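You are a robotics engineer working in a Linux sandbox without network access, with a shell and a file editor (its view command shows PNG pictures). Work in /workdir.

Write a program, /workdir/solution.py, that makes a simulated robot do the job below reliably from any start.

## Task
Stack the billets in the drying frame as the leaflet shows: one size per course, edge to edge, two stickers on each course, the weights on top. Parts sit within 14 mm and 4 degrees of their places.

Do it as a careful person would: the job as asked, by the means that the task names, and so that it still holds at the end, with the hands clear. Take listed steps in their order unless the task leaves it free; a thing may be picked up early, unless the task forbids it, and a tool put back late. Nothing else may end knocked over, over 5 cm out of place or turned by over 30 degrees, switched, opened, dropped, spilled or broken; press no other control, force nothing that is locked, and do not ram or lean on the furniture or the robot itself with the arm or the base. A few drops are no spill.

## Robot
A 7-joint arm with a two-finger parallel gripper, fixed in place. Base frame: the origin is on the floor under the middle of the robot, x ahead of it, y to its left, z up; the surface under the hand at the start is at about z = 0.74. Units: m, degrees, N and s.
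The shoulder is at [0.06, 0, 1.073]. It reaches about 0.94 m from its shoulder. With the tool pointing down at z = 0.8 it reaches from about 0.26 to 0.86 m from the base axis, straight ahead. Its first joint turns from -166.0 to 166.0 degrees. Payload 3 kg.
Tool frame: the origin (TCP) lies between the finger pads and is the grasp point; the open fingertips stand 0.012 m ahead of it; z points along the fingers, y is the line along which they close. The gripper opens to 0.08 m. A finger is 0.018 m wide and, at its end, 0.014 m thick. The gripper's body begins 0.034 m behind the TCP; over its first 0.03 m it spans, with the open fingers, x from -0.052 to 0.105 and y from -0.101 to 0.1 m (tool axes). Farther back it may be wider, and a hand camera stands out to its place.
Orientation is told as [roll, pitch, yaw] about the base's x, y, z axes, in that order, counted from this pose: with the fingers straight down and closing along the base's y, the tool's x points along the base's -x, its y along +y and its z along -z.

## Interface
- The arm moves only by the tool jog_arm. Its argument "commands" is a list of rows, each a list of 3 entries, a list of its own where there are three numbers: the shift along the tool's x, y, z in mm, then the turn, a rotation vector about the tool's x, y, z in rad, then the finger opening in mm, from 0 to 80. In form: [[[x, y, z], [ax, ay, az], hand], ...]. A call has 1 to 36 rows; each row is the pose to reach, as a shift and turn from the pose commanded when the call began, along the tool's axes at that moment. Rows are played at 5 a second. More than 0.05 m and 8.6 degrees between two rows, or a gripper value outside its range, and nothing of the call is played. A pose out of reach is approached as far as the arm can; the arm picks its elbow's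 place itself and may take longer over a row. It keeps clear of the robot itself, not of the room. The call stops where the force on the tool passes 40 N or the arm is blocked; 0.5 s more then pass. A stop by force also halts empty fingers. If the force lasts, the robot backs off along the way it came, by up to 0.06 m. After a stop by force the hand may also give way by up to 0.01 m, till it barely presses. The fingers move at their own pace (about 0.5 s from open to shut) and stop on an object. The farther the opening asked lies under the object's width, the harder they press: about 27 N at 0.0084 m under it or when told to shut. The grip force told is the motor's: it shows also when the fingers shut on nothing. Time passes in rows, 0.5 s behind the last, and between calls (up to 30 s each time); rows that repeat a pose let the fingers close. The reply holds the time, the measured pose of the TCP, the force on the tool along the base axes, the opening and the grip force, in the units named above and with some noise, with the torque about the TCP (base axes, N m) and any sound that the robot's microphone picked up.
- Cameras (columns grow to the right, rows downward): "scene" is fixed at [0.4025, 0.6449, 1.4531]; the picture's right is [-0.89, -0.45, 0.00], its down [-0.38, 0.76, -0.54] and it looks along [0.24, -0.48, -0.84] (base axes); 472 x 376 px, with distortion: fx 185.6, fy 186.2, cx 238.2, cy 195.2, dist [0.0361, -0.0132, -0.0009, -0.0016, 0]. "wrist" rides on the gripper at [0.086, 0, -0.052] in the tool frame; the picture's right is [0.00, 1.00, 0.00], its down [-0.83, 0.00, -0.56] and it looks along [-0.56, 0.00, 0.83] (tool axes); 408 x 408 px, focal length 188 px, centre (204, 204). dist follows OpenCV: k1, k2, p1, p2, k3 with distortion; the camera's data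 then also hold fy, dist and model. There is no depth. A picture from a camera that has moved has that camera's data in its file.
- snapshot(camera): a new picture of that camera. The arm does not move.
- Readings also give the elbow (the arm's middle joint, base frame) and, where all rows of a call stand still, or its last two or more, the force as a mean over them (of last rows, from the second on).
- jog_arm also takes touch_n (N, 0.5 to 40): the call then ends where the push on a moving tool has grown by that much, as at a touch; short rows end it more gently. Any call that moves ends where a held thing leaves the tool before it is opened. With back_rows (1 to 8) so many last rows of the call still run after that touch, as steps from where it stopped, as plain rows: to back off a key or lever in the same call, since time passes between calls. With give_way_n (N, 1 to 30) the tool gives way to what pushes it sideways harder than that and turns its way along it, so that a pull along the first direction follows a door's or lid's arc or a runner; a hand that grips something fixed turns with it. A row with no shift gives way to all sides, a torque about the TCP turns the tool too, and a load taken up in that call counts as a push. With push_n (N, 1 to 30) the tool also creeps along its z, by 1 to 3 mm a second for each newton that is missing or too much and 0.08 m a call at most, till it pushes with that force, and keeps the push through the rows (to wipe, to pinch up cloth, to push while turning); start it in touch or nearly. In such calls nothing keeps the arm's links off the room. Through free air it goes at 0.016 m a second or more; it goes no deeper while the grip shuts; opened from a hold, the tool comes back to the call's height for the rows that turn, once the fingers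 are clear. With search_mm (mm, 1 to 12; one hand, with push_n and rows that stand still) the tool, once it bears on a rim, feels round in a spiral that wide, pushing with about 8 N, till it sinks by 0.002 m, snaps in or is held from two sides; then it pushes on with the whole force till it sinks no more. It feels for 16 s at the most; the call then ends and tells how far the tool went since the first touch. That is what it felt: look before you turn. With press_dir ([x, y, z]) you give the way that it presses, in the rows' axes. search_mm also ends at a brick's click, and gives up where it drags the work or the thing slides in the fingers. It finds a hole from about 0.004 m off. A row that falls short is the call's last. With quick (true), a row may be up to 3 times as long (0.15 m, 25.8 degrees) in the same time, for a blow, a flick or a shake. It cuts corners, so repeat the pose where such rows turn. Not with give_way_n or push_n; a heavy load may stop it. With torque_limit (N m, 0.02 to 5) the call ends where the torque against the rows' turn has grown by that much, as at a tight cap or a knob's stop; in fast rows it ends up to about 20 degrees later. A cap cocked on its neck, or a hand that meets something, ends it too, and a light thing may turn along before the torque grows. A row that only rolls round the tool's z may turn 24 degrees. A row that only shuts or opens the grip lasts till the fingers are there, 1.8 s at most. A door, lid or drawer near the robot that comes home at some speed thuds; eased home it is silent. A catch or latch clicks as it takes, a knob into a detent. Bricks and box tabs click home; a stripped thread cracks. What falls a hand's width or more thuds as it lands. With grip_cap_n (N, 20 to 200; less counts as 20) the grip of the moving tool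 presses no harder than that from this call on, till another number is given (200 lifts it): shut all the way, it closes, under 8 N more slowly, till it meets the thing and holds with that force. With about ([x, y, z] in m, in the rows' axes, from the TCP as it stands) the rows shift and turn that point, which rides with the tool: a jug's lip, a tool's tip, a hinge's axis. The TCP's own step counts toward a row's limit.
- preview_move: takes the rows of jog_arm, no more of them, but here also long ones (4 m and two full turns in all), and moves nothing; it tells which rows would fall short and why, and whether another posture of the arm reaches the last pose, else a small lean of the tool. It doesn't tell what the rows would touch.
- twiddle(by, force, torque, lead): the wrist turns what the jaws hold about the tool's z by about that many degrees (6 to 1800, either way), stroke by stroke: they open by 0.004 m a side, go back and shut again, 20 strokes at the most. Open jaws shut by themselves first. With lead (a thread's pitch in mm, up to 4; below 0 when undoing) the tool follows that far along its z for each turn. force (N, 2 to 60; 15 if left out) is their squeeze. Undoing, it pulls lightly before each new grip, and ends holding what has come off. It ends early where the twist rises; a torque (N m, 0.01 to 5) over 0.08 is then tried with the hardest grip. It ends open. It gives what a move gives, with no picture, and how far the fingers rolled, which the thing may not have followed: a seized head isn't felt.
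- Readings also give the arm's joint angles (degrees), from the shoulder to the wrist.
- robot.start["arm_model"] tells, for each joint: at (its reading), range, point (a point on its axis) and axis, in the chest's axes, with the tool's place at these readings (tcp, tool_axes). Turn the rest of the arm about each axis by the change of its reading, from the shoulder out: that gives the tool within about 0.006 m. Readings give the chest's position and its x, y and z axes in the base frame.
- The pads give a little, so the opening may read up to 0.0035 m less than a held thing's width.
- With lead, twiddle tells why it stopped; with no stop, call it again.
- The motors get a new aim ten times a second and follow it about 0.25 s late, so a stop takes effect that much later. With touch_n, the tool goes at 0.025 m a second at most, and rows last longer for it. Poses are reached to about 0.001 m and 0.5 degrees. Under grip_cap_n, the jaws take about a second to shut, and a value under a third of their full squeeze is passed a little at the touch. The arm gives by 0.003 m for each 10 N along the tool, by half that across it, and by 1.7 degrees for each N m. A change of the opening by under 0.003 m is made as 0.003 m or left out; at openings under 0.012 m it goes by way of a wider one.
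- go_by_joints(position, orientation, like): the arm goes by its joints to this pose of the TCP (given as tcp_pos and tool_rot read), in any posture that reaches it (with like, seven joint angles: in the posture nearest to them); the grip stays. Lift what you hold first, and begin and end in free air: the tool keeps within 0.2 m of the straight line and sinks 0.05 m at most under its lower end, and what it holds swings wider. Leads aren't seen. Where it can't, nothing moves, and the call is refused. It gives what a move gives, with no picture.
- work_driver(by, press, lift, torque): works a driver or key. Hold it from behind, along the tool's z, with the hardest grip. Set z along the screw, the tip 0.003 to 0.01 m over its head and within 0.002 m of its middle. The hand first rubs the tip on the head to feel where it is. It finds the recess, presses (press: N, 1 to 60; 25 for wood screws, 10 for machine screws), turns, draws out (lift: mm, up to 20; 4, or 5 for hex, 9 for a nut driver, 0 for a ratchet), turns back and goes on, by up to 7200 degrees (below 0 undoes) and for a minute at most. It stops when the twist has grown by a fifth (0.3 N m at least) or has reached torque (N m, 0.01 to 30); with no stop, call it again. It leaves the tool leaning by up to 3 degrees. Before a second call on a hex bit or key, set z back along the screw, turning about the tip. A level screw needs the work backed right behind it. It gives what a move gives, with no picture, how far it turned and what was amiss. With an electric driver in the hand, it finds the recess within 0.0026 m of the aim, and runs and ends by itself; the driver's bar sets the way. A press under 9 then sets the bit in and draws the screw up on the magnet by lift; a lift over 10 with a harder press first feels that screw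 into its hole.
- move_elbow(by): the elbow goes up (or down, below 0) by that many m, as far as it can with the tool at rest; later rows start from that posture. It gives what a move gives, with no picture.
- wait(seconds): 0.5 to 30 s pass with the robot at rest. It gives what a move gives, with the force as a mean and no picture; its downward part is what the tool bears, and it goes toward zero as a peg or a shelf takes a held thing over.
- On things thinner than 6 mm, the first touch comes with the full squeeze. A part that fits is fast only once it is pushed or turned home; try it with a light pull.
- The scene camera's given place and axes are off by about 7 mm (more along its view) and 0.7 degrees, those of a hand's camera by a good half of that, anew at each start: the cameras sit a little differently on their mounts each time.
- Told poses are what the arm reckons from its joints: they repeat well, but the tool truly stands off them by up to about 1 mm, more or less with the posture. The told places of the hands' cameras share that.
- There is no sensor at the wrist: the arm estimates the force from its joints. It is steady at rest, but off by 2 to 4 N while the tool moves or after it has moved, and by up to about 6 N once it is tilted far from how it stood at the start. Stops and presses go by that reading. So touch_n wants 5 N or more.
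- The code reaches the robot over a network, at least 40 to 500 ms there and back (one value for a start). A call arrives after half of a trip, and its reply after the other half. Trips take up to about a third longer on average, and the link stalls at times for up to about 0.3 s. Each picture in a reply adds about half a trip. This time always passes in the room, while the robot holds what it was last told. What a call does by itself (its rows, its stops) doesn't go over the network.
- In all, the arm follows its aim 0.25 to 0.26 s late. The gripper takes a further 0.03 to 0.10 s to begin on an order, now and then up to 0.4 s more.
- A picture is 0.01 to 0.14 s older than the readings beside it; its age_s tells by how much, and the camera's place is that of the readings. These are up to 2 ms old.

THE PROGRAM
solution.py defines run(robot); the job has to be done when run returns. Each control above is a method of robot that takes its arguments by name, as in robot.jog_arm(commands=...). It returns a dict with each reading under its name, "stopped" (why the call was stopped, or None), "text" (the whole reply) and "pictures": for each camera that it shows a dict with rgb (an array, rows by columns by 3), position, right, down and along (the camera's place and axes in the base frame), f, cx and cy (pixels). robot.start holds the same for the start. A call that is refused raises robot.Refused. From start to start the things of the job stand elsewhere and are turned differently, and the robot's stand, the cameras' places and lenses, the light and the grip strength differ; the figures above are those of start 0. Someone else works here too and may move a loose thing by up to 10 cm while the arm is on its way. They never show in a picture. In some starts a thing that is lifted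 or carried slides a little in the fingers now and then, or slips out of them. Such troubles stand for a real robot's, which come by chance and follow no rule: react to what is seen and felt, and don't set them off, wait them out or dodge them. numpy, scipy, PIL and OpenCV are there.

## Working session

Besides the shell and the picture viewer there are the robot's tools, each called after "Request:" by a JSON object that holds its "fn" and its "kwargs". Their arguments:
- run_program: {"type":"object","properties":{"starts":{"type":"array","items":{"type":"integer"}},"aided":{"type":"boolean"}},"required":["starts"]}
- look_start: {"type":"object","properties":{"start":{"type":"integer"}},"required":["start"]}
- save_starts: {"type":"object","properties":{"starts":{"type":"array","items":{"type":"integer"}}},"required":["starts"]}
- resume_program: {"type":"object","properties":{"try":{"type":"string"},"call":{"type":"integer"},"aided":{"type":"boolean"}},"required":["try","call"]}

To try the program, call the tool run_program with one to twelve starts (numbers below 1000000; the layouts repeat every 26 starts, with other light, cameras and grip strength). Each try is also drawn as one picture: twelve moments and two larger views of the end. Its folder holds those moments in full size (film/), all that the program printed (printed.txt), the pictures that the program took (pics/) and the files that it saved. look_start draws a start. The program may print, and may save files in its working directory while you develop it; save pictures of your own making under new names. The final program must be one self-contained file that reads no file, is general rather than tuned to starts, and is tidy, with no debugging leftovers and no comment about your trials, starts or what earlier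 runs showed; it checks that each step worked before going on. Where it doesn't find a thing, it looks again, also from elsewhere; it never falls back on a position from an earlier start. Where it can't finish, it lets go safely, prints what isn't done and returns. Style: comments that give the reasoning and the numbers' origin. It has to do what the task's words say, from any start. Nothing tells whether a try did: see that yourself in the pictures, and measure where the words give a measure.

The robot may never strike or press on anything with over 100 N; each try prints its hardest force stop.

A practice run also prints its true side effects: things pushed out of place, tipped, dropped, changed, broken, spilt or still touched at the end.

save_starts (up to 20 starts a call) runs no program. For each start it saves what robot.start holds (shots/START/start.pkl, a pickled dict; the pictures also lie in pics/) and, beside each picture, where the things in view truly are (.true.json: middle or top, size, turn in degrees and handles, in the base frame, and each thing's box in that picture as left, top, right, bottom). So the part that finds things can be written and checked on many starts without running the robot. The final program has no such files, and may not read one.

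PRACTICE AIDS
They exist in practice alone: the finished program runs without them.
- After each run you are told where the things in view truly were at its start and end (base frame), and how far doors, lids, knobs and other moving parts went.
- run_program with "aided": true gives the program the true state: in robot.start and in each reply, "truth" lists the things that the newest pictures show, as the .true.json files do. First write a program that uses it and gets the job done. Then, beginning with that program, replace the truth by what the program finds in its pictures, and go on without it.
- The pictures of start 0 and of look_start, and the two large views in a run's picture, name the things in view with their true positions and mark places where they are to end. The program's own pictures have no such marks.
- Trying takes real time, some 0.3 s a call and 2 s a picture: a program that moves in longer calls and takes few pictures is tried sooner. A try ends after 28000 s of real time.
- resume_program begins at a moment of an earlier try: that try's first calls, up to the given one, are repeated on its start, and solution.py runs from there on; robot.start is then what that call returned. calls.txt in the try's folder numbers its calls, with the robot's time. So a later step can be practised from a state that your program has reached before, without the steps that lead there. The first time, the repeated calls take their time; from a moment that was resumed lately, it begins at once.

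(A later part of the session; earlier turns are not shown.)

Request:
{"fn": "run_program", "kwargs": {"starts": [215,216,217,218,219,220,221,222,223,224,225,226]}}

```text
start 215: the program ran to its end; ended at 1607 s after 866 calls; force stops 2, the hardest at 40 N; side effects: none; picture: runs/052_start215/film.png
truly, at the start (base frame, m): drying frame middle [0.466, 0.045, 0.83], turned 173.0 degrees; short square billet middle [0.492, 0.336, 0.755], turned -92.0 degrees; short square billet middle [0.474, 0.487, 0.755], turned -89.0 degrees; short square billet middle [0.556, -0.206, 0.755], turned -87.0 degrees; short square billet middle [0.541, -0.352, 0.755], turned -91.0 degrees; short square billet middle [0.556, -0.542, 0.755], turned -74.0 degrees; short sticker middle [0.68, 0.324, 0.748], turned 3.0 degrees; short sticker middle [0.842, -0.282, 0.748], turned -176.0 degrees; short narrow billet middle [0.505, 0.409, 0.752], turned -94.0 degrees; short narrow billet middle [0.505, 0.663, 0.752], turned -83.0 degrees; short narrow billet middle [0.484, -0.127, 0.752], turned -90.0 degrees; short narrow billet middle [0.467, -0.442, 0.752], turned 93.0 degrees; short sticker middle [0.826, 0.393, 0.748], turned -141.0 degrees; short sticker middle [0.728, -0.223, 0.748], turned 2.0 degrees; short wide billet middle [0.469, 0.237, 0.749], turned -93.0 degrees; short wide billet middle [0.479, 0.578, 0.749], turned -90.0 degrees
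truly, at the end (base frame, m): drying frame middle [0.466, 0.045, 0.83], turned 173.0 degrees; short square billet middle [0.428, 0.054, 0.785], turned -7.0 degrees; short square billet middle [0.497, 0.04, 0.785], turned 173.0 degrees; short square billet middle [0.393, 0.057, 0.785], turned -7.0 degrees; short square billet middle [0.463, 0.05, 0.785], turned -7.0 degrees; short square billet middle [0.532, 0.041, 0.785], turned -7.0 degrees; short sticker middle [0.477, 0.145, 0.882], turned 83.0 degrees; short narrow billet middle [0.485, 0.046, 0.828], turned 173.0 degrees; short narrow billet middle [0.528, 0.039, 0.828], turned 173.0 degrees; short narrow billet middle [0.398, 0.06, 0.828], turned 173.0 degrees; short narrow billet middle [0.441, 0.053, 0.828], turned 173.0 degrees; short sticker middle [0.451, -0.054, 0.848], turned 83.0 degrees; short wide billet middle [0.464, 0.053, 0.865], turned -7.0 degrees; short wide billet middle [0.52, 0.039, 0.865], turned 173.0 degrees; short wide billet middle [0.406, 0.058, 0.865], turned -7.0 degrees; short sticker middle [0.453, -0.052, 0.882], turned 83.0 degrees
Looking again: the hand came down on something
The stack is complete.

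start 216: the program ran to its end; ended at 1871 s after 991 calls; force stops 3, the hardest at 40 N; side effects: none; picture: runs/052_start216/film.png
truly, at the start (base frame, m): drying frame middle [0.49, -0.038, 0.83], turned -89.0 degrees; short square billet middle [0.433, 0.232, 0.755], turned -88.0 degrees; short square billet middle [0.554, 0.397, 0.755], turned 89.0 degrees; short square billet middle [0.447, -0.302, 0.755], turned -89.0 degrees; short square billet middle [0.451, -0.442, 0.755], turned -91.0 degrees; short square billet middle [0.413, -0.605, 0.755], turned -88.0 degrees; short sticker middle [0.617, 0.253, 0.748], turned -9.0 degrees; short sticker middle [0.638, -0.309, 0.748], turned -1.0 degrees; short narrow billet middle [0.413, 0.299, 0.752], turned -90.0 degrees; short narrow billet middle [0.433, 0.592, 0.752], turned -90.0 degrees; short narrow billet middle [0.412, -0.231, 0.752], turned -86.0 degrees; short narrow billet middle [0.431, -0.532, 0.752], turned -94.0 degrees; short sticker middle [0.692, 0.204, 0.748], turned -7.0 degrees; short sticker middle [0.687, -0.274, 0.748], turned 3.0 degrees; short wide billet middle [0.406, 0.153, 0.749], turned 91.0 degrees; short wide billet middle [0.42, 0.487, 0.749], turned 102.0 degrees
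truly, at the end (base frame, m): drying frame middle [0.49, -0.038, 0.83], turned -89.0 degrees; short square billet middle [0.491, 0.034, 0.785], turned 91.0 degrees; short sticker middle [0.59, -0.036, 0.808], turned 1.0 degrees; short narrow billet middle [0.489, 0.03, 0.828], turned 91.0 degrees; short sticker middle [0.59, -0.036, 0.848], turned 1.0 degrees; short wide billet middle [0.492, -0.094, 0.865], turned 91.0 degrees; short wide billet middle [0.491, -0.036, 0.865], turned 91.0 degrees; short wide billet middle [0.49, 0.022, 0.865], turned -89.0 degrees; short sticker middle [0.591, -0.035, 0.882], turned -179.0 degrees; steel weight middle [0.59, -0.036, 0.897], turned 91.0 degrees; steel weight middle [0.391, -0.04, 0.897], turned 91.0 degrees
Looking again: the fingers did not close on the weight
Looking again: a weight is not where it was
The stack is complete.

start 217: the program ran to its end; ended at 1735 s after 961 calls; force stops 1, the hardest at 40 N; side effects: none; picture: runs/052_start217/film.png
truly, at the start (base frame, m): drying frame middle [0.461, -0.246, 0.83], turned -140.0 degrees; short square billet middle [0.602, 0.023, 0.755], turned -134.0 degrees; short square billet middle [0.758, 0.05, 0.755], turned -139.0 degrees; short square billet middle [0.276, -0.428, 0.755], turned -137.0 degrees; short square billet middle [0.13, -0.499, 0.755], turned -133.0 degrees; short square billet middle [-0.01, -0.603, 0.755], turned -126.0 degrees; short sticker middle [0.749, -0.15, 0.748], turned -43.0 degrees; short sticker middle [0.283, -0.755, 0.748], turned -11.0 degrees; short narrow billet middle [0.637, 0.075, 0.752], turned -135.0 degrees; short narrow billet middle [0.817, 0.239, 0.752], turned 45.0 degrees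; short narrow billet middle [0.308, -0.343, 0.752], turned -135.0 degrees; short narrow billet middle [0.077, -0.54, 0.752], turned -135.0 degrees; short sticker middle [0.781, -0.185, 0.748], turned -44.0 degrees; short sticker middle [0.403, -0.569, 0.748], turned -52.0 degrees; short wide billet middle [0.572, -0.073, 0.749], turned -141.0 degrees; short wide billet middle [0.859, 0.095, 0.749], turned 45.0 degrees
truly, at the end (base frame, m): drying frame middle [0.461, -0.246, 0.83], turned -140.0 degrees; short square billet middle [0.41, -0.295, 0.785], turned 40.0 degrees; short sticker middle [0.398, -0.169, 0.882], turned -50.0 degrees; short narrow billet middle [0.411, -0.289, 0.828], turned -140.0 degrees; short wide billet middle [0.506, -0.209, 0.865], turned -141.0 degrees; short wide billet middle [0.463, -0.248, 0.865], turned -141.0 degrees; short wide billet middle [0.418, -0.284, 0.865], turned -141.0 degrees; short sticker middle [0.397, -0.169, 0.848], turned 130.0 degrees; steel weight middle [0.525, -0.324, 0.897], turned 40.0 degrees; steel weight middle [0.397, -0.17, 0.897], turned 40.0 degrees; leaflet middle [0.752, -0.547, 0.873], turned -134.0 degrees
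Looking again: the part slipped out of the fingers
Looking again: stopped in row 2: the held thing left the tool; the commanded pose is now the measured one
Looking again: the hand came down on something
Looking again: a weight is not where it was
Looking again: the wide billet lies too close to the frame for this move
Looking again: the part slipped out of the fingers
The stack is complete.

start 218: the program ran to its end; ended at 1967 s after 948 calls; force stops 1, the hardest at 40 N; side effects: none; picture: runs/052_start218/film.png
truly, at the start (base frame, m): drying frame middle [0.518, 0.03, 0.83], turned -89.0 degrees; short square billet middle [0.436, 0.283, 0.755], turned -90.0 degrees; short square billet middle [0.398, 0.427, 0.755], turned -92.0 degrees; short square billet middle [0.46, -0.262, 0.755], turned -89.0 degrees; short square billet middle [0.453, -0.405, 0.755], turned -89.0 degrees; short square billet middle [0.417, -0.581, 0.755], turned -99.0 degrees; short sticker middle [0.635, 0.315, 0.748], turned 5.0 degrees; short sticker middle [0.762, -0.444, 0.748], turned -73.0 degrees; short narrow billet middle [0.451, 0.353, 0.752], turned -94.0 degrees; short narrow billet middle [0.516, 0.617, 0.752], turned -93.0 degrees; short narrow billet middle [0.473, -0.181, 0.752], turned 88.0 degrees; short narrow billet middle [0.419, -0.476, 0.752], turned -94.0 degrees; short sticker middle [0.696, 0.327, 0.748], turned 0.0 degrees; short sticker middle [0.675, -0.283, 0.748], turned -13.0 degrees; short wide billet middle [0.416, 0.216, 0.749], turned -90.0 degrees; short wide billet middle [0.427, 0.519, 0.749], turned -87.0 degrees
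truly, at the end (base frame, m): drying frame middle [0.518, 0.03, 0.83], turned -89.0 degrees; short square billet middle [0.516, 0.101, 0.785], turned 91.0 degrees; short sticker middle [0.618, 0.032, 0.808], turned 1.0 degrees; short sticker middle [0.417, 0.029, 0.882], turned 1.0 degrees; short narrow billet middle [0.516, 0.053, 0.828], turned 91.0 degrees; short narrow billet middle [0.516, 0.097, 0.828], turned 91.0 degrees; short sticker middle [0.617, 0.033, 0.848], turned 1.0 degrees; short wide billet middle [0.519, -0.026, 0.865], turned 92.0 degrees; short wide billet middle [0.519, 0.032, 0.865], turned -88.0 degrees; short wide billet middle [0.518, 0.09, 0.865], turned -88.0 degrees; short sticker middle [0.617, 0.033, 0.882], turned -179.0 degrees; steel weight middle [0.419, 0.027, 0.897], turned -89.0 degrees; steel weight middle [0.618, 0.032, 0.897], turned 91.0 degrees
Looking again: a narrow billet is not where it was
Looking again: the part slipped out of the fingers
Looking again: the part slipped out of the fingers
The stack is complete.

start 219: the program ran to its end; ended at 1487 s after 742 calls; force stops 0; side effects: none; picture: runs/052_start219/film.png
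truly, at the start (base frame, m): drying frame middle [0.498, 0.078, 0.83], turned -6.0 degrees; short square billet middle [0.397, 0.332, 0.755], turned -92.0 degrees; short square billet middle [0.44, 0.463, 0.755], turned -90.0 degrees; short square billet middle [0.44, -0.188, 0.755], turned -83.0 degrees; short square billet middle [0.426, -0.35, 0.755], turned -85.0 degrees; short square billet middle [0.399, -0.527, 0.755], turned -90.0 degrees; short sticker middle [0.626, 0.342, 0.748], turned 0.0 degrees; short sticker middle [0.687, -0.412, 0.748], turned -142.0 degrees; short narrow billet middle [0.407, 0.404, 0.752], turned -91.0 degrees; short narrow billet middle [0.429, 0.649, 0.752], turned 91.0 degrees; short narrow billet middle [0.404, -0.109, 0.752], turned -87.0 degrees; short narrow billet middle [0.436, -0.427, 0.752], turned -90.0 degrees; short sticker middle [0.679, 0.376, 0.748], turned -3.0 degrees; short sticker middle [0.644, -0.182, 0.748], turned -8.0 degrees; short wide billet middle [0.457, 0.256, 0.749], turned -90.0 degrees; short wide billet middle [0.417, 0.537, 0.749], turned -90.0 degrees
truly, at the end (base frame, m): drying frame middle [0.498, 0.078, 0.83], turned -6.0 degrees; short square billet middle [0.567, 0.074, 0.785], turned 174.0 degrees; short square billet middle [0.497, 0.079, 0.785], turned -6.0 degrees; short square billet middle [0.427, 0.084, 0.785], turned -6.0 degrees; short square billet middle [0.462, 0.082, 0.785], turned -6.0 degrees; short square billet middle [0.532, 0.076, 0.785], turned -6.0 degrees; short narrow billet middle [0.475, 0.079, 0.828], turned 174.0 degrees; short narrow billet middle [0.563, 0.073, 0.828], turned 174.0 degrees; short narrow billet middle [0.431, 0.085, 0.828], turned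 -6.0 degrees; short narrow billet middle [0.519, 0.077, 0.828], turned -6.0 degrees; short sticker middle [0.51, 0.177, 0.848], turned -96.0 degrees; short wide billet middle [0.44, 0.087, 0.865], turned -6.0 degrees; short wide billet middle [0.555, 0.072, 0.865], turned 174.0 degrees; short wide billet middle [0.497, 0.079, 0.865], turned -6.0 degrees; short sticker middle [0.489, -0.023, 0.882], turned 84.0 degrees; short sticker middle [0.508, 0.176, 0.882], turned -95.0 degrees
Looking again: a weight is not where it was
The stack is complete.

start 220: the program ran to its end; ended at 1610 s after 706 calls; force stops 0; side effects: none; picture: runs/052_start220/film.png
truly, at the start (base frame, m): drying frame middle [0.398, -0.327, 0.83], turned -34.0 degrees; short square billet middle [0.551, -0.074, 0.755], turned -136.0 degrees; short square billet middle [0.645, 0.049, 0.755], turned -135.0 degrees; short square billet middle [0.181, -0.454, 0.755], turned -138.0 degrees; short square billet middle [0.076, -0.559, 0.755], turned -135.0 degrees; short square billet middle [-0.086, -0.666, 0.755], turned -126.0 degrees; short sticker middle [0.704, -0.192, 0.748], turned -37.0 degrees; short sticker middle [0.309, -0.6, 0.748], turned -44.0 degrees; short narrow billet middle [0.573, -0.003, 0.752], turned -136.0 degrees; short narrow billet middle [0.774, 0.173, 0.752], turned -144.0 degrees; short narrow billet middle [0.213, -0.393, 0.752], turned -137.0 degrees; short narrow billet middle [0.148, -0.755, 0.752], turned 44.0 degrees; short sticker middle [0.732, -0.249, 0.748], turned -48.0 degrees; short sticker middle [0.332, -0.653, 0.748], turned -40.0 degrees; short wide billet middle [0.492, -0.145, 0.749], turned -138.0 degrees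; short wide billet middle [0.675, 0.111, 0.749], turned -135.0 degrees
truly, at the end (base frame, m): drying frame middle [0.398, -0.327, 0.83], turned -34.0 degrees; short square billet middle [0.369, -0.306, 0.785], turned 145.0 degrees; short square billet middle [0.456, -0.366, 0.785], turned 145.0 degrees; short square billet middle [0.341, -0.285, 0.785], turned -35.0 degrees; short square billet middle [0.398, -0.326, 0.785], turned -35.0 degrees; short square billet middle [0.428, -0.345, 0.785], turned -35.0 degrees; short sticker middle [0.342, -0.409, 0.808], turned -124.0 degrees; short sticker middle [0.455, -0.244, 0.808], turned -124.0 degrees; short narrow billet middle [0.343, -0.289, 0.828], turned 146.0 degrees; short narrow billet middle [0.417, -0.337, 0.828], turned 146.0 degrees; short narrow billet middle [0.38, -0.312, 0.828], turned -34.0 degrees; short narrow billet middle [0.454, -0.361, 0.828], turned 146.0 degrees; short sticker middle [0.343, -0.41, 0.848], turned -124.0 degrees; short sticker middle [0.455, -0.244, 0.848], turned -124.0 degrees; short wide billet middle [0.35, -0.292, 0.865], turned 145.0 degrees; short wide billet middle [0.446, -0.357, 0.865], turned -35.0 degrees
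The stack is complete.

start 221: the program ran to its end; ended at 1631 s after 858 calls; force stops 0; side effects: none; picture: runs/052_start221/film.png
truly, at the start (base frame, m): drying frame middle [0.363, 0.309, 0.83], turned -129.0 degrees; short square billet middle [0.181, 0.493, 0.755], turned -46.0 degrees; short square billet middle [0.078, 0.609, 0.755], turned -52.0 degrees; short square billet middle [0.52, 0.11, 0.755], turned 137.0 degrees; short square billet middle [0.644, -0.001, 0.755], turned -51.0 degrees; short square billet middle [0.91, -0.025, 0.755], turned 140.0 degrees; short sticker middle [0.324, 0.64, 0.748], turned 53.0 degrees; short sticker middle [0.79, 0.292, 0.748], turned -142.0 degrees; short narrow billet middle [0.116, 0.532, 0.752], turned 138.0 degrees; short narrow billet middle [-0.039, 0.762, 0.752], turned -58.0 degrees; short narrow billet middle [0.503, 0.182, 0.752], turned -45.0 degrees; short narrow billet middle [0.739, -0.031, 0.752], turned -45.0 degrees; short sticker middle [0.209, 0.822, 0.748], turned 49.0 degrees; short sticker middle [0.575, 0.397, 0.748], turned -141.0 degrees; short wide billet middle [0.245, 0.443, 0.749], turned -48.0 degrees; short wide billet middle [0.024, 0.676, 0.749], turned -41.0 degrees
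truly, at the end (base frame, m): drying frame middle [0.363, 0.309, 0.83], turned -129.0 degrees; short square billet middle [0.407, 0.362, 0.785], turned -129.0 degrees; short sticker middle [0.442, 0.247, 0.808], turned 141.0 degrees; short narrow billet middle [0.405, 0.359, 0.828], turned -130.0 degrees; short sticker middle [0.442, 0.246, 0.882], turned -39.0 degrees; short sticker middle [0.441, 0.246, 0.848], turned 141.0 degrees; short wide billet middle [0.363, 0.309, 0.865], turned -129.0 degrees; short wide billet middle [0.398, 0.354, 0.865], turned 51.0 degrees; short wide billet middle [0.326, 0.263, 0.865], turned 51.0 degrees; short sticker middle [0.286, 0.372, 0.848], turned -39.0 degrees; short sticker middle [0.287, 0.372, 0.882], turned 141.0 degrees; steel weight middle [0.286, 0.372, 0.897], turned -129.0 degrees; steel weight middle [0.441, 0.246, 0.897], turned -129.0 degrees
Looking again: a weight is not where it was
Looking again: a weight is not where it was
The stack is complete.

start 222: the program ran to its end; ended at 1287 s after 674 calls; force stops 0; side effects: none; picture: runs/052_start222/film.png
truly, at the start (base frame, m): drying frame middle [0.583, -0.001, 0.83], turned -86.0 degrees; short square billet middle [0.532, 0.293, 0.755], turned -89.0 degrees; short square billet middle [0.511, 0.425, 0.755], turned -90.0 degrees; short square billet middle [0.517, -0.255, 0.755], turned -91.0 degrees; short square billet middle [0.525, -0.407, 0.755], turned -89.0 degrees; short square billet middle [0.542, -0.555, 0.755], turned -90.0 degrees; short sticker middle [0.737, 0.306, 0.748], turned -3.0 degrees; short sticker middle [0.74, -0.265, 0.748], turned 2.0 degrees; short narrow billet middle [0.509, 0.359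, 0.752], turned -87.0 degrees; short narrow billet middle [0.568, 0.613, 0.752], turned -89.0 degrees; short narrow billet middle [0.515, -0.175, 0.752], turned -88.0 degrees; short narrow billet middle [0.545, -0.487, 0.752], turned -93.0 degrees; short sticker middle [0.792, 0.331, 0.748], turned 3.0 degrees; short sticker middle [0.791, -0.274, 0.748], turned -1.0 degrees; short wide billet middle [0.511, 0.209, 0.749], turned -92.0 degrees; short wide billet middle [0.591, 0.535, 0.749], turned -90.0 degrees
truly, at the end (base frame, m): drying frame middle [0.583, -0.001, 0.83], turned -86.0 degrees; short square billet middle [0.582, 0.036, 0.785], turned -86.0 degrees; short square billet middle [0.588, -0.034, 0.785], turned -86.0 degrees; short square billet middle [0.579, 0.071, 0.785], turned -86.0 degrees; short square billet middle [0.584, 0.001, 0.785], turned -86.0 degrees; short square billet middle [0.59, -0.069, 0.785], turned -86.0 degrees; short narrow billet middle [0.575, 0.066, 0.828], turned 94.0 degrees; short narrow billet middle [0.583, -0.022, 0.828], turned 94.0 degrees; short narrow billet middle [0.587, -0.066, 0.828], turned -86.0 degrees; short narrow billet middle [0.584, 0.022, 0.828], turned -86.0 degrees; short sticker middle [0.682, 0.006, 0.882], turned 3.0 degrees; short sticker middle [0.682, 0.006, 0.848], turned 3.0 degrees; short wide billet middle [0.582, 0.058, 0.865], turned -86.0 degrees; short wide billet middle [0.59, -0.058, 0.865], turned -86.0 degrees; short wide billet middle [0.586, 0.0, 0.865], turned -86.0 degrees; short sticker middle [0.482, -0.007, 0.882], turned -177.0 degrees
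The stack is complete.

start 223: the program ran to its end; ended at 1549 s after 768 calls; force stops 0; side effects: none; picture: runs/052_start223/film.png
truly, at the start (base frame, m): drying frame middle [0.496, 0.027, 0.83], turned 4.0 degrees; short square billet middle [0.438, 0.278, 0.755], turned -90.0 degrees; short square billet middle [0.439, 0.418, 0.755], turned -89.0 degrees; short square billet middle [0.433, -0.256, 0.755], turned -86.0 degrees; short square billet middle [0.494, -0.401, 0.755], turned -88.0 degrees; short square billet middle [0.628, -0.553, 0.755], turned 89.0 degrees; short sticker middle [0.633, 0.276, 0.748], turned 178.0 degrees; short sticker middle [0.619, -0.216, 0.748], turned 3.0 degrees; short narrow billet middle [0.448, 0.353, 0.752], turned -93.0 degrees; short narrow billet middle [0.617, 0.598, 0.752], turned -82.0 degrees; short narrow billet middle [0.414, -0.184, 0.752], turned -92.0 degrees; short narrow billet middle [0.557, -0.479, 0.752], turned -95.0 degrees; short sticker middle [0.688, 0.243, 0.748], turned 0.0 degrees; short sticker middle [0.698, -0.264, 0.748], turned 1.0 degrees; short wide billet middle [0.447, 0.205, 0.749], turned -91.0 degrees; short wide billet middle [0.429, 0.493, 0.749], turned -88.0 degrees
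truly, at the end (base frame, m): drying frame middle [0.496, 0.027, 0.83], turned 4.0 degrees; short square billet middle [0.529, 0.03, 0.785], turned 4.0 degrees; short square billet middle [0.459, 0.025, 0.785], turned -176.0 degrees; short square billet middle [0.424, 0.02, 0.785], turned 4.0 degrees; short square billet middle [0.494, 0.027, 0.785], turned 4.0 degrees; short square billet middle [0.564, 0.033, 0.785], turned -176.0 degrees; short sticker middle [0.489, 0.126, 0.848], turned 94.0 degrees; short narrow billet middle [0.472, 0.027, 0.828], turned -176.0 degrees; short narrow billet middle [0.56, 0.03, 0.828], turned -176.0 degrees; short narrow billet middle [0.428, 0.02, 0.828], turned 4.0 degrees; short narrow billet middle [0.516, 0.029, 0.828], turned 4.0 degrees; short wide billet middle [0.552, 0.033, 0.865], turned 4.0 degrees; short wide billet middle [0.495, 0.026, 0.865], turned -176.0 degrees; short wide billet middle [0.437, 0.023, 0.865], turned 4.0 degrees; short sticker middle [0.49, 0.127, 0.882], turned -86.0 degrees; short sticker middle [0.504, -0.074, 0.882], turned 95.0 degrees
The stack is complete.

start 224: the program ran to its end; ended at 1555 s after 727 calls; force stops 0; side effects: none; picture: runs/052_start224/film.png
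truly, at the start (base frame, m): drying frame middle [0.458, 0.093, 0.83], turned -180.0 degrees; short square billet middle [0.447, 0.335, 0.755], turned 91.0 degrees; short square billet middle [0.499, 0.485, 0.755], turned -91.0 degrees; short square billet middle [0.514, -0.21, 0.755], turned -89.0 degrees; short square billet middle [0.409, -0.351, 0.755], turned -85.0 degrees; short square billet middle [0.516, -0.551, 0.755], turned -111.0 degrees; short sticker middle [0.635, 0.335, 0.748], turned -169.0 degrees; short sticker middle [0.743, -0.17, 0.748], turned -172.0 degrees; short narrow billet middle [0.42, 0.404, 0.752], turned -87.0 degrees; short narrow billet middle [0.445, 0.638, 0.752], turned -95.0 degrees; short narrow billet middle [0.454, -0.087, 0.752], turned -100.0 degrees; short narrow billet middle [0.431, -0.435, 0.752], turned -91.0 degrees; short sticker middle [0.713, 0.504, 0.748], turned -177.0 degrees; short sticker middle [0.688, -0.21, 0.748], turned 1.0 degrees; short wide billet middle [0.428, 0.264, 0.749], turned -93.0 degrees; short wide billet middle [0.426, 0.554, 0.749], turned -89.0 degrees
truly, at the end (base frame, m): drying frame middle [0.458, 0.093, 0.83], turned -180.0 degrees; short square billet middle [0.386, 0.093, 0.785], turned -180.0 degrees; short square billet middle [0.491, 0.095, 0.785], turned -180.0 degrees; short square billet middle [0.456, 0.093, 0.785], turned 0.0 degrees; short square billet middle [0.421, 0.094, 0.785], turned 0.0 degrees; short square billet middle [0.526, 0.097, 0.785], turned 0.0 degrees; short sticker middle [0.46, -0.007, 0.808], turned 90.0 degrees; short sticker middle [0.458, 0.193, 0.848], turned 90.0 degrees; short narrow billet middle [0.435, 0.095, 0.828], turned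 0.0 degrees; short narrow billet middle [0.523, 0.094, 0.828], turned 180.0 degrees; short narrow billet middle [0.391, 0.095, 0.828], turned 0.0 degrees; short narrow billet middle [0.479, 0.095, 0.828], turned 0.0 degrees; short sticker middle [0.458, 0.193, 0.882], turned 90.0 degrees; short sticker middle [0.459, 0.193, 0.808], turned 90.0 degrees; short wide billet middle [0.457, 0.094, 0.865], turned -180.0 degrees; short wide billet middle [0.515, 0.093, 0.865], turned -180.0 degrees
The stack is complete.

start 225: the program ran to its end; ended at 1432 s after 721 calls; force stops 0; side effects: none; picture: runs/052_start225/film.png
truly, at the start (base frame, m): drying frame middle [0.499, 0.094, 0.83], turned -88.0 degrees; short square billet middle [0.483, 0.373, 0.755], turned -88.0 degrees; short square billet middle [0.422, 0.519, 0.755], turned -89.0 degrees; short square billet middle [0.422, -0.16, 0.755], turned -91.0 degrees; short square billet middle [0.413, -0.292, 0.755], turned -89.0 degrees; short square billet middle [0.45, -0.473, 0.755], turned -76.0 degrees; short sticker middle [0.692, 0.587, 0.748], turned -114.0 degrees; short sticker middle [0.612, -0.18, 0.748], turned -2.0 degrees; short narrow billet middle [0.423, 0.442, 0.752], turned -89.0 degrees; short narrow billet middle [0.488, 0.705, 0.752], turned -95.0 degrees; short narrow billet middle [0.436, -0.081, 0.752], turned -87.0 degrees; short narrow billet middle [0.41, -0.375, 0.752], turned -88.0 degrees; short sticker middle [0.682, 0.332, 0.748], turned -10.0 degrees; short sticker middle [0.667, -0.184, 0.748], turned -5.0 degrees; short wide billet middle [0.473, 0.297, 0.749], turned 88.0 degrees; short wide billet middle [0.399, 0.594, 0.749], turned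 -93.0 degrees
truly, at the end (base frame, m): drying frame middle [0.499, 0.094, 0.83], turned -88.0 degrees; short square billet middle [0.498, 0.132, 0.785], turned -88.0 degrees; short square billet middle [0.502, 0.062, 0.785], turned -88.0 degrees; short square billet middle [0.497, 0.167, 0.785], turned -88.0 degrees; short square billet middle [0.501, 0.027, 0.785], turned -88.0 degrees; short square billet middle [0.501, 0.097, 0.785], turned -88.0 degrees; short sticker middle [0.398, 0.091, 0.882], turned -179.0 degrees; short narrow billet middle [0.5, 0.118, 0.828], turned -89.0 degrees; short narrow billet middle [0.499, 0.074, 0.828], turned 91.0 degrees; short narrow billet middle [0.498, 0.03, 0.828], turned -89.0 degrees; short narrow billet middle [0.499, 0.162, 0.828], turned -89.0 degrees; short wide billet middle [0.504, 0.037, 0.865], turned -89.0 degrees; short wide billet middle [0.499, 0.095, 0.865], turned 91.0 degrees; short wide billet middle [0.499, 0.153, 0.865], turned -89.0 degrees; short sticker middle [0.599, 0.097, 0.882], turned 2.0 degrees; short sticker middle [0.598, 0.098, 0.848], turned -179.0 degrees
The stack is complete.

start 226: the program ran to its end; ended at 1291 s after 686 calls; force stops 1, the hardest at 40 N; side effects: none; picture: runs/052_start226/film.png
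truly, at the start (base frame, m): drying frame middle [0.389, -0.211, 0.83], turned -43.0 degrees; short square billet middle [0.556, -0.014, 0.755], turned -140.0 degrees; short square billet middle [0.677, 0.076, 0.755], turned -136.0 degrees; short square billet middle [0.221, -0.425, 0.755], turned -135.0 degrees; short square billet middle [0.091, -0.541, 0.755], turned -129.0 degrees; short square billet middle [-0.04, -0.683, 0.755], turned -142.0 degrees; short sticker middle [0.74, -0.151, 0.748], turned -54.0 degrees; short sticker middle [0.306, -0.604, 0.748], turned 128.0 degrees; short narrow billet middle [0.617, 0.036, 0.752], turned -135.0 degrees; short narrow billet middle [0.854, 0.138, 0.752], turned -145.0 degrees; short narrow billet middle [0.254, -0.337, 0.752], turned -125.0 degrees; short narrow billet middle [0.03, -0.615, 0.752], turned 49.0 degrees; short sticker middle [0.771, -0.202, 0.748], turned -46.0 degrees; short sticker middle [0.275, -0.713, 0.748], turned -46.0 degrees; short wide billet middle [0.516, -0.097, 0.749], turned -134.0 degrees; short wide billet middle [0.728, 0.126, 0.749], turned -135.0 degrees
truly, at the end (base frame, m): drying frame middle [0.389, -0.211, 0.83], turned -43.0 degrees; short square billet middle [0.36, -0.187, 0.785], turned 137.0 degrees; short square billet middle [0.412, -0.234, 0.785], turned 137.0 degrees; short square billet middle [0.335, -0.163, 0.785], turned -43.0 degrees; short square billet middle [0.388, -0.209, 0.785], turned -43.0 degrees; short square billet middle [0.44, -0.256, 0.785], turned -43.0 degrees; short narrow billet middle [0.37, -0.196, 0.828], turned 137.0 degrees; short narrow billet middle [0.434, -0.257, 0.828], turned 137.0 degrees; short narrow billet middle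 [0.34, -0.164, 0.828], turned -43.0 degrees; short narrow billet middle [0.405, -0.223, 0.828], turned 137.0 degrees; short sticker middle [0.457, -0.139, 0.848], turned -132.0 degrees; short wide billet middle [0.389, -0.209, 0.865], turned 136.0 degrees; short wide billet middle [0.432, -0.248, 0.865], turned 136.0 degrees; short wide billet middle [0.347, -0.168, 0.865], turned -44.0 degrees; short sticker middle [0.321, -0.286, 0.882], turned -132.0 degrees; short sticker middle [0.456, -0.138, 0.882], turned 48.0 degrees
The stack is complete.
```

```bash
cd /workdir && python -c "
from PIL import Image, ImageDraw
import glob
W=Image.new('RGB',(1600,1200))
for i,s in enumerate(range(215,227)):
    im=Image.open(f'runs/052_start{s}/film.png').crop((760,600,1160,1000))
    ImageDraw.Draw(im).text((5,5),str(s),fill=(255,255,255))
    W.paste(im,((i%4)*400,(i//4)*400))
W.save('v/a.png')
W=Image.new('RGB',(1600,960))
for i,s in enumerate(range(215,227)):
    f=sorted(glob.glob(f'runs/052_start{s}/film/11_*'))[0]
    im=Image.open(f).crop((70,0,570,400)).resize((400,320))
    ImageDraw.Draw(im).text((5,5),str(s),fill=(255,255,0))
    W.paste(im,((i%4)*400,(i//4)*320))
W.save('v/b.png')
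"; ls runs/052_start216 runs/052_start216/pics | head -30; tail -5 runs/052_start216/calls.txt; grep -v -E "jog_arm$|snapshot$" runs/052_start216/calls.txt | head
```

```text
runs/052_start216:
calls.txt
film
film.png
pics
printed.txt
solution.py

runs/052_start216/pics:
000_scene.json
000_scene.png
000_wrist.json
000_wrist.png
003_wrist.json
003_wrist.png
006_wrist.json
006_wrist.png
008_wrist.json
008_wrist.png
012_wrist.json
012_wrist.png
014_wrist.json
014_wrist.png
017_wrist.json
017_wrist.png
019_wrist.json
019_wrist.png
021_wrist.json
021_wrist.png
025_wrist.json
987 1864.8 s jog_arm
988 1866.0 s jog_arm
989 1867.4 s jog_arm
990 1869.1 s jog_arm
991 1870.5 s jog_arm
9 13.8 s move_elbow
20 30.3 s move_elbow
23 33.9 s move_elbow
35 63.3 s move_elbow
87 164.4 s move_elbow
141 274.1 s move_elbow
160 302.7 s move_elbow
163 307.6 s move_elbow
167 318.2 s move_elbow
186 339.4 s move_elbow
```

View /workdir/v/a.png

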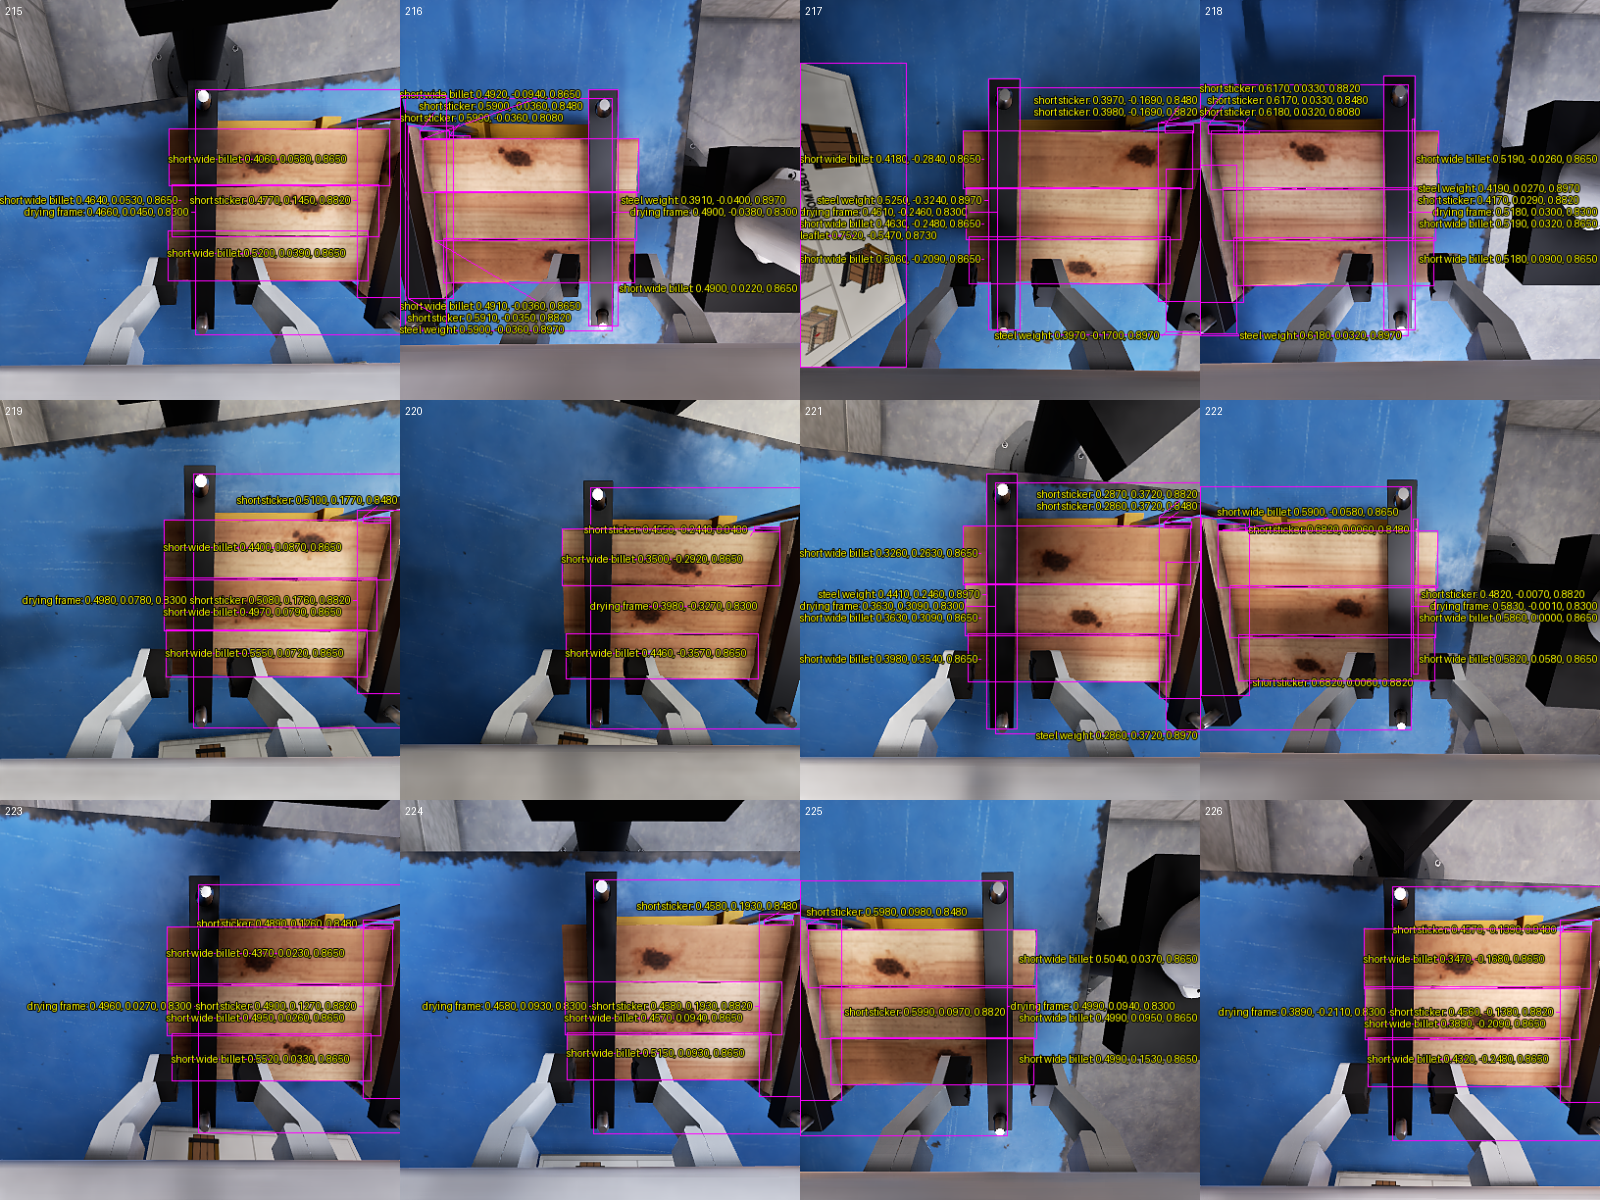

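View /workdir/v/b.png

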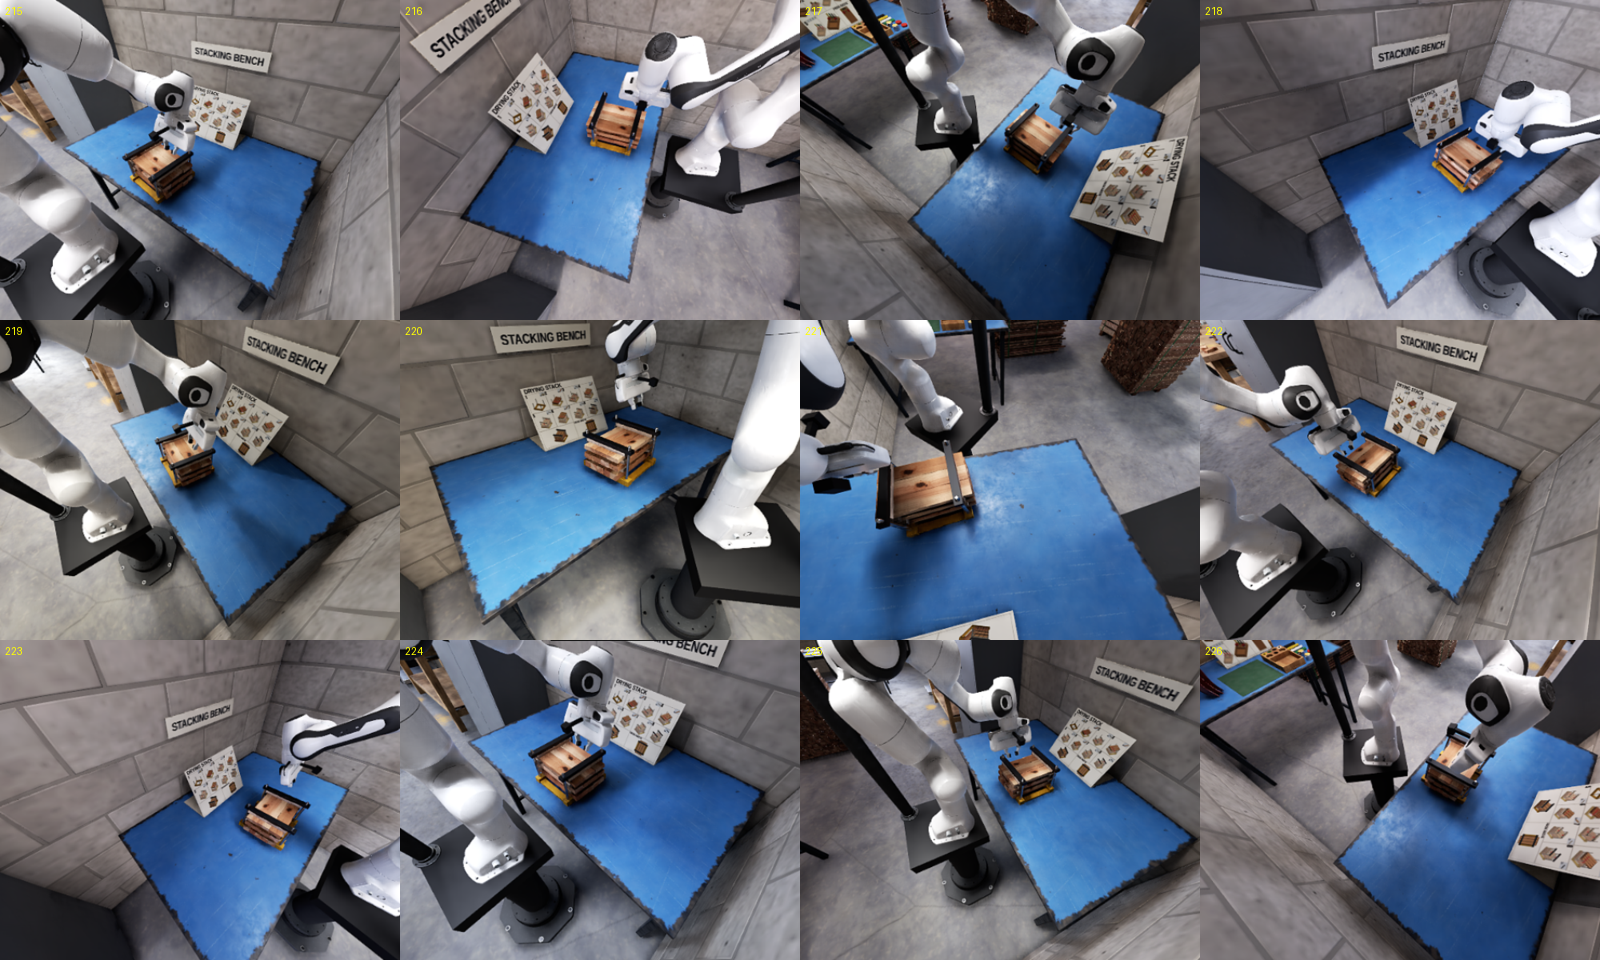

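```bash
cd /workdir && cat dev/devtools.py | head -120; grep -h -o -E "stop[a-z]*[^|]{0,110}" runs/05[0]_*/printed.txt runs/04[2-9]_*/printed.txt | sed -E 's/[0-9.-]+/N/g' | sort | uniq -c | sort -rn | head -20
```

```text
import pickle
def _f(x):
    if isinstance(x,(float,np.floating)): return ('%.2f'%x if abs(x)<1 else '%.1f'%x)
    if isinstance(x,(np.ndarray,list,tuple)): return '('+' '.join(_f(y) for y in x)+')'
    return str(x)
_LOG=open('log.txt','w')
def note(*a):
    s=' '.join(map(_f,a));_LOG.write(s if s.startswith(' ') else '\n'+s);_LOG.flush()
def _plain(x):
    if isinstance(x,View): return ('view',x._pic,x.opening,x._mount)
    if isinstance(x,Box): return ('box',x.centre,x.axes,x.size,x.kind)
    if isinstance(x,(list,tuple)): return [_plain(y) for y in x]
    return x
_KEEP=open('keep.pkl','wb')
def keep(tag,*a):
    w=_W[0];pickle.dump((tag,_plain(a),_plain([w.frame,w.bench,w.leaflet,w.loose])),_KEEP);_KEEP.flush()
_W=[]
_vi=View.__init__
def _init(self,picture,opening,mount): self._pic=picture;_vi(self,picture,opening,mount)
View.__init__=_init
_sm=View.set_mount
def _set(self,m): self._mount=np.array(m);_sm(self,m)
View.set_mount=_set
_wi=Workplace.__init__
def _winit(self,robot): _W.append(self);_wi(self,robot)
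Workplace.__init__=_winit

_TRUTH=[None]
def _look(self):
    r=self.robot.snapshot(camera="wrist");_TRUTH[0]=r.get('truth')
    return View(r["pictures"]["wrist"], self.arm.finger_gap, self.mount)
Workplace.look=_look
def true(boxes):
    if not _TRUTH[0]: return
    for b in boxes:
        T=[t for t in _TRUTH[0] if t['name'].endswith(b.kind)]
        t=min(T,key=lambda t:np.linalg.norm(t['centre']-b.centre),default=None)
        if t and np.linalg.norm(t['centre']-b.centre)<.04: note(' T',tuple(int(round(v*1e3)) for v in b.local(np.array(t['centre']))),int(round(np.degrees(wrap(np.radians(t['yaw']+90)-b.yaw,np.pi)))))

_POST=open('post.txt','w')
_rd=Arm.read
def _read(self,reply):
    _rd(self,reply)
    if "joint angles" in reply: _POST.write(' '.join(map(str,[reply["clock"],*reply["tcp_pos"],*reply["tool_rot"],*reply["joint angles"],*reply["elbow"]]))+'\n');_POST.flush()
Arm.read=_read

_jog=Arm.jog
def _jog2(self,poses,**o):
    p0=self.pose;f0=self.reply["wrist_force"]
    s=_jog(self,poses,**o)
    if s and 'as much as was asked' not in s: note(' HALT',s[:110],list(o),'from',p0.centre*1e3,f0,'at',(self.pose.centre-p0.centre)*1e3,'aim',(poses[-1].centre-p0.centre)*1e3,self.reply["wrist_force"],self.reply["clock"])
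    return s
Arm.jog=_jog2
      1 stopped in row N: the force on the tool passed its limit at N N (the readings are from after the stop); the commande
      1 stopped in row N: the  N [N, N, N] [N, N, N] [N, N, N]
      1 stopped early
```

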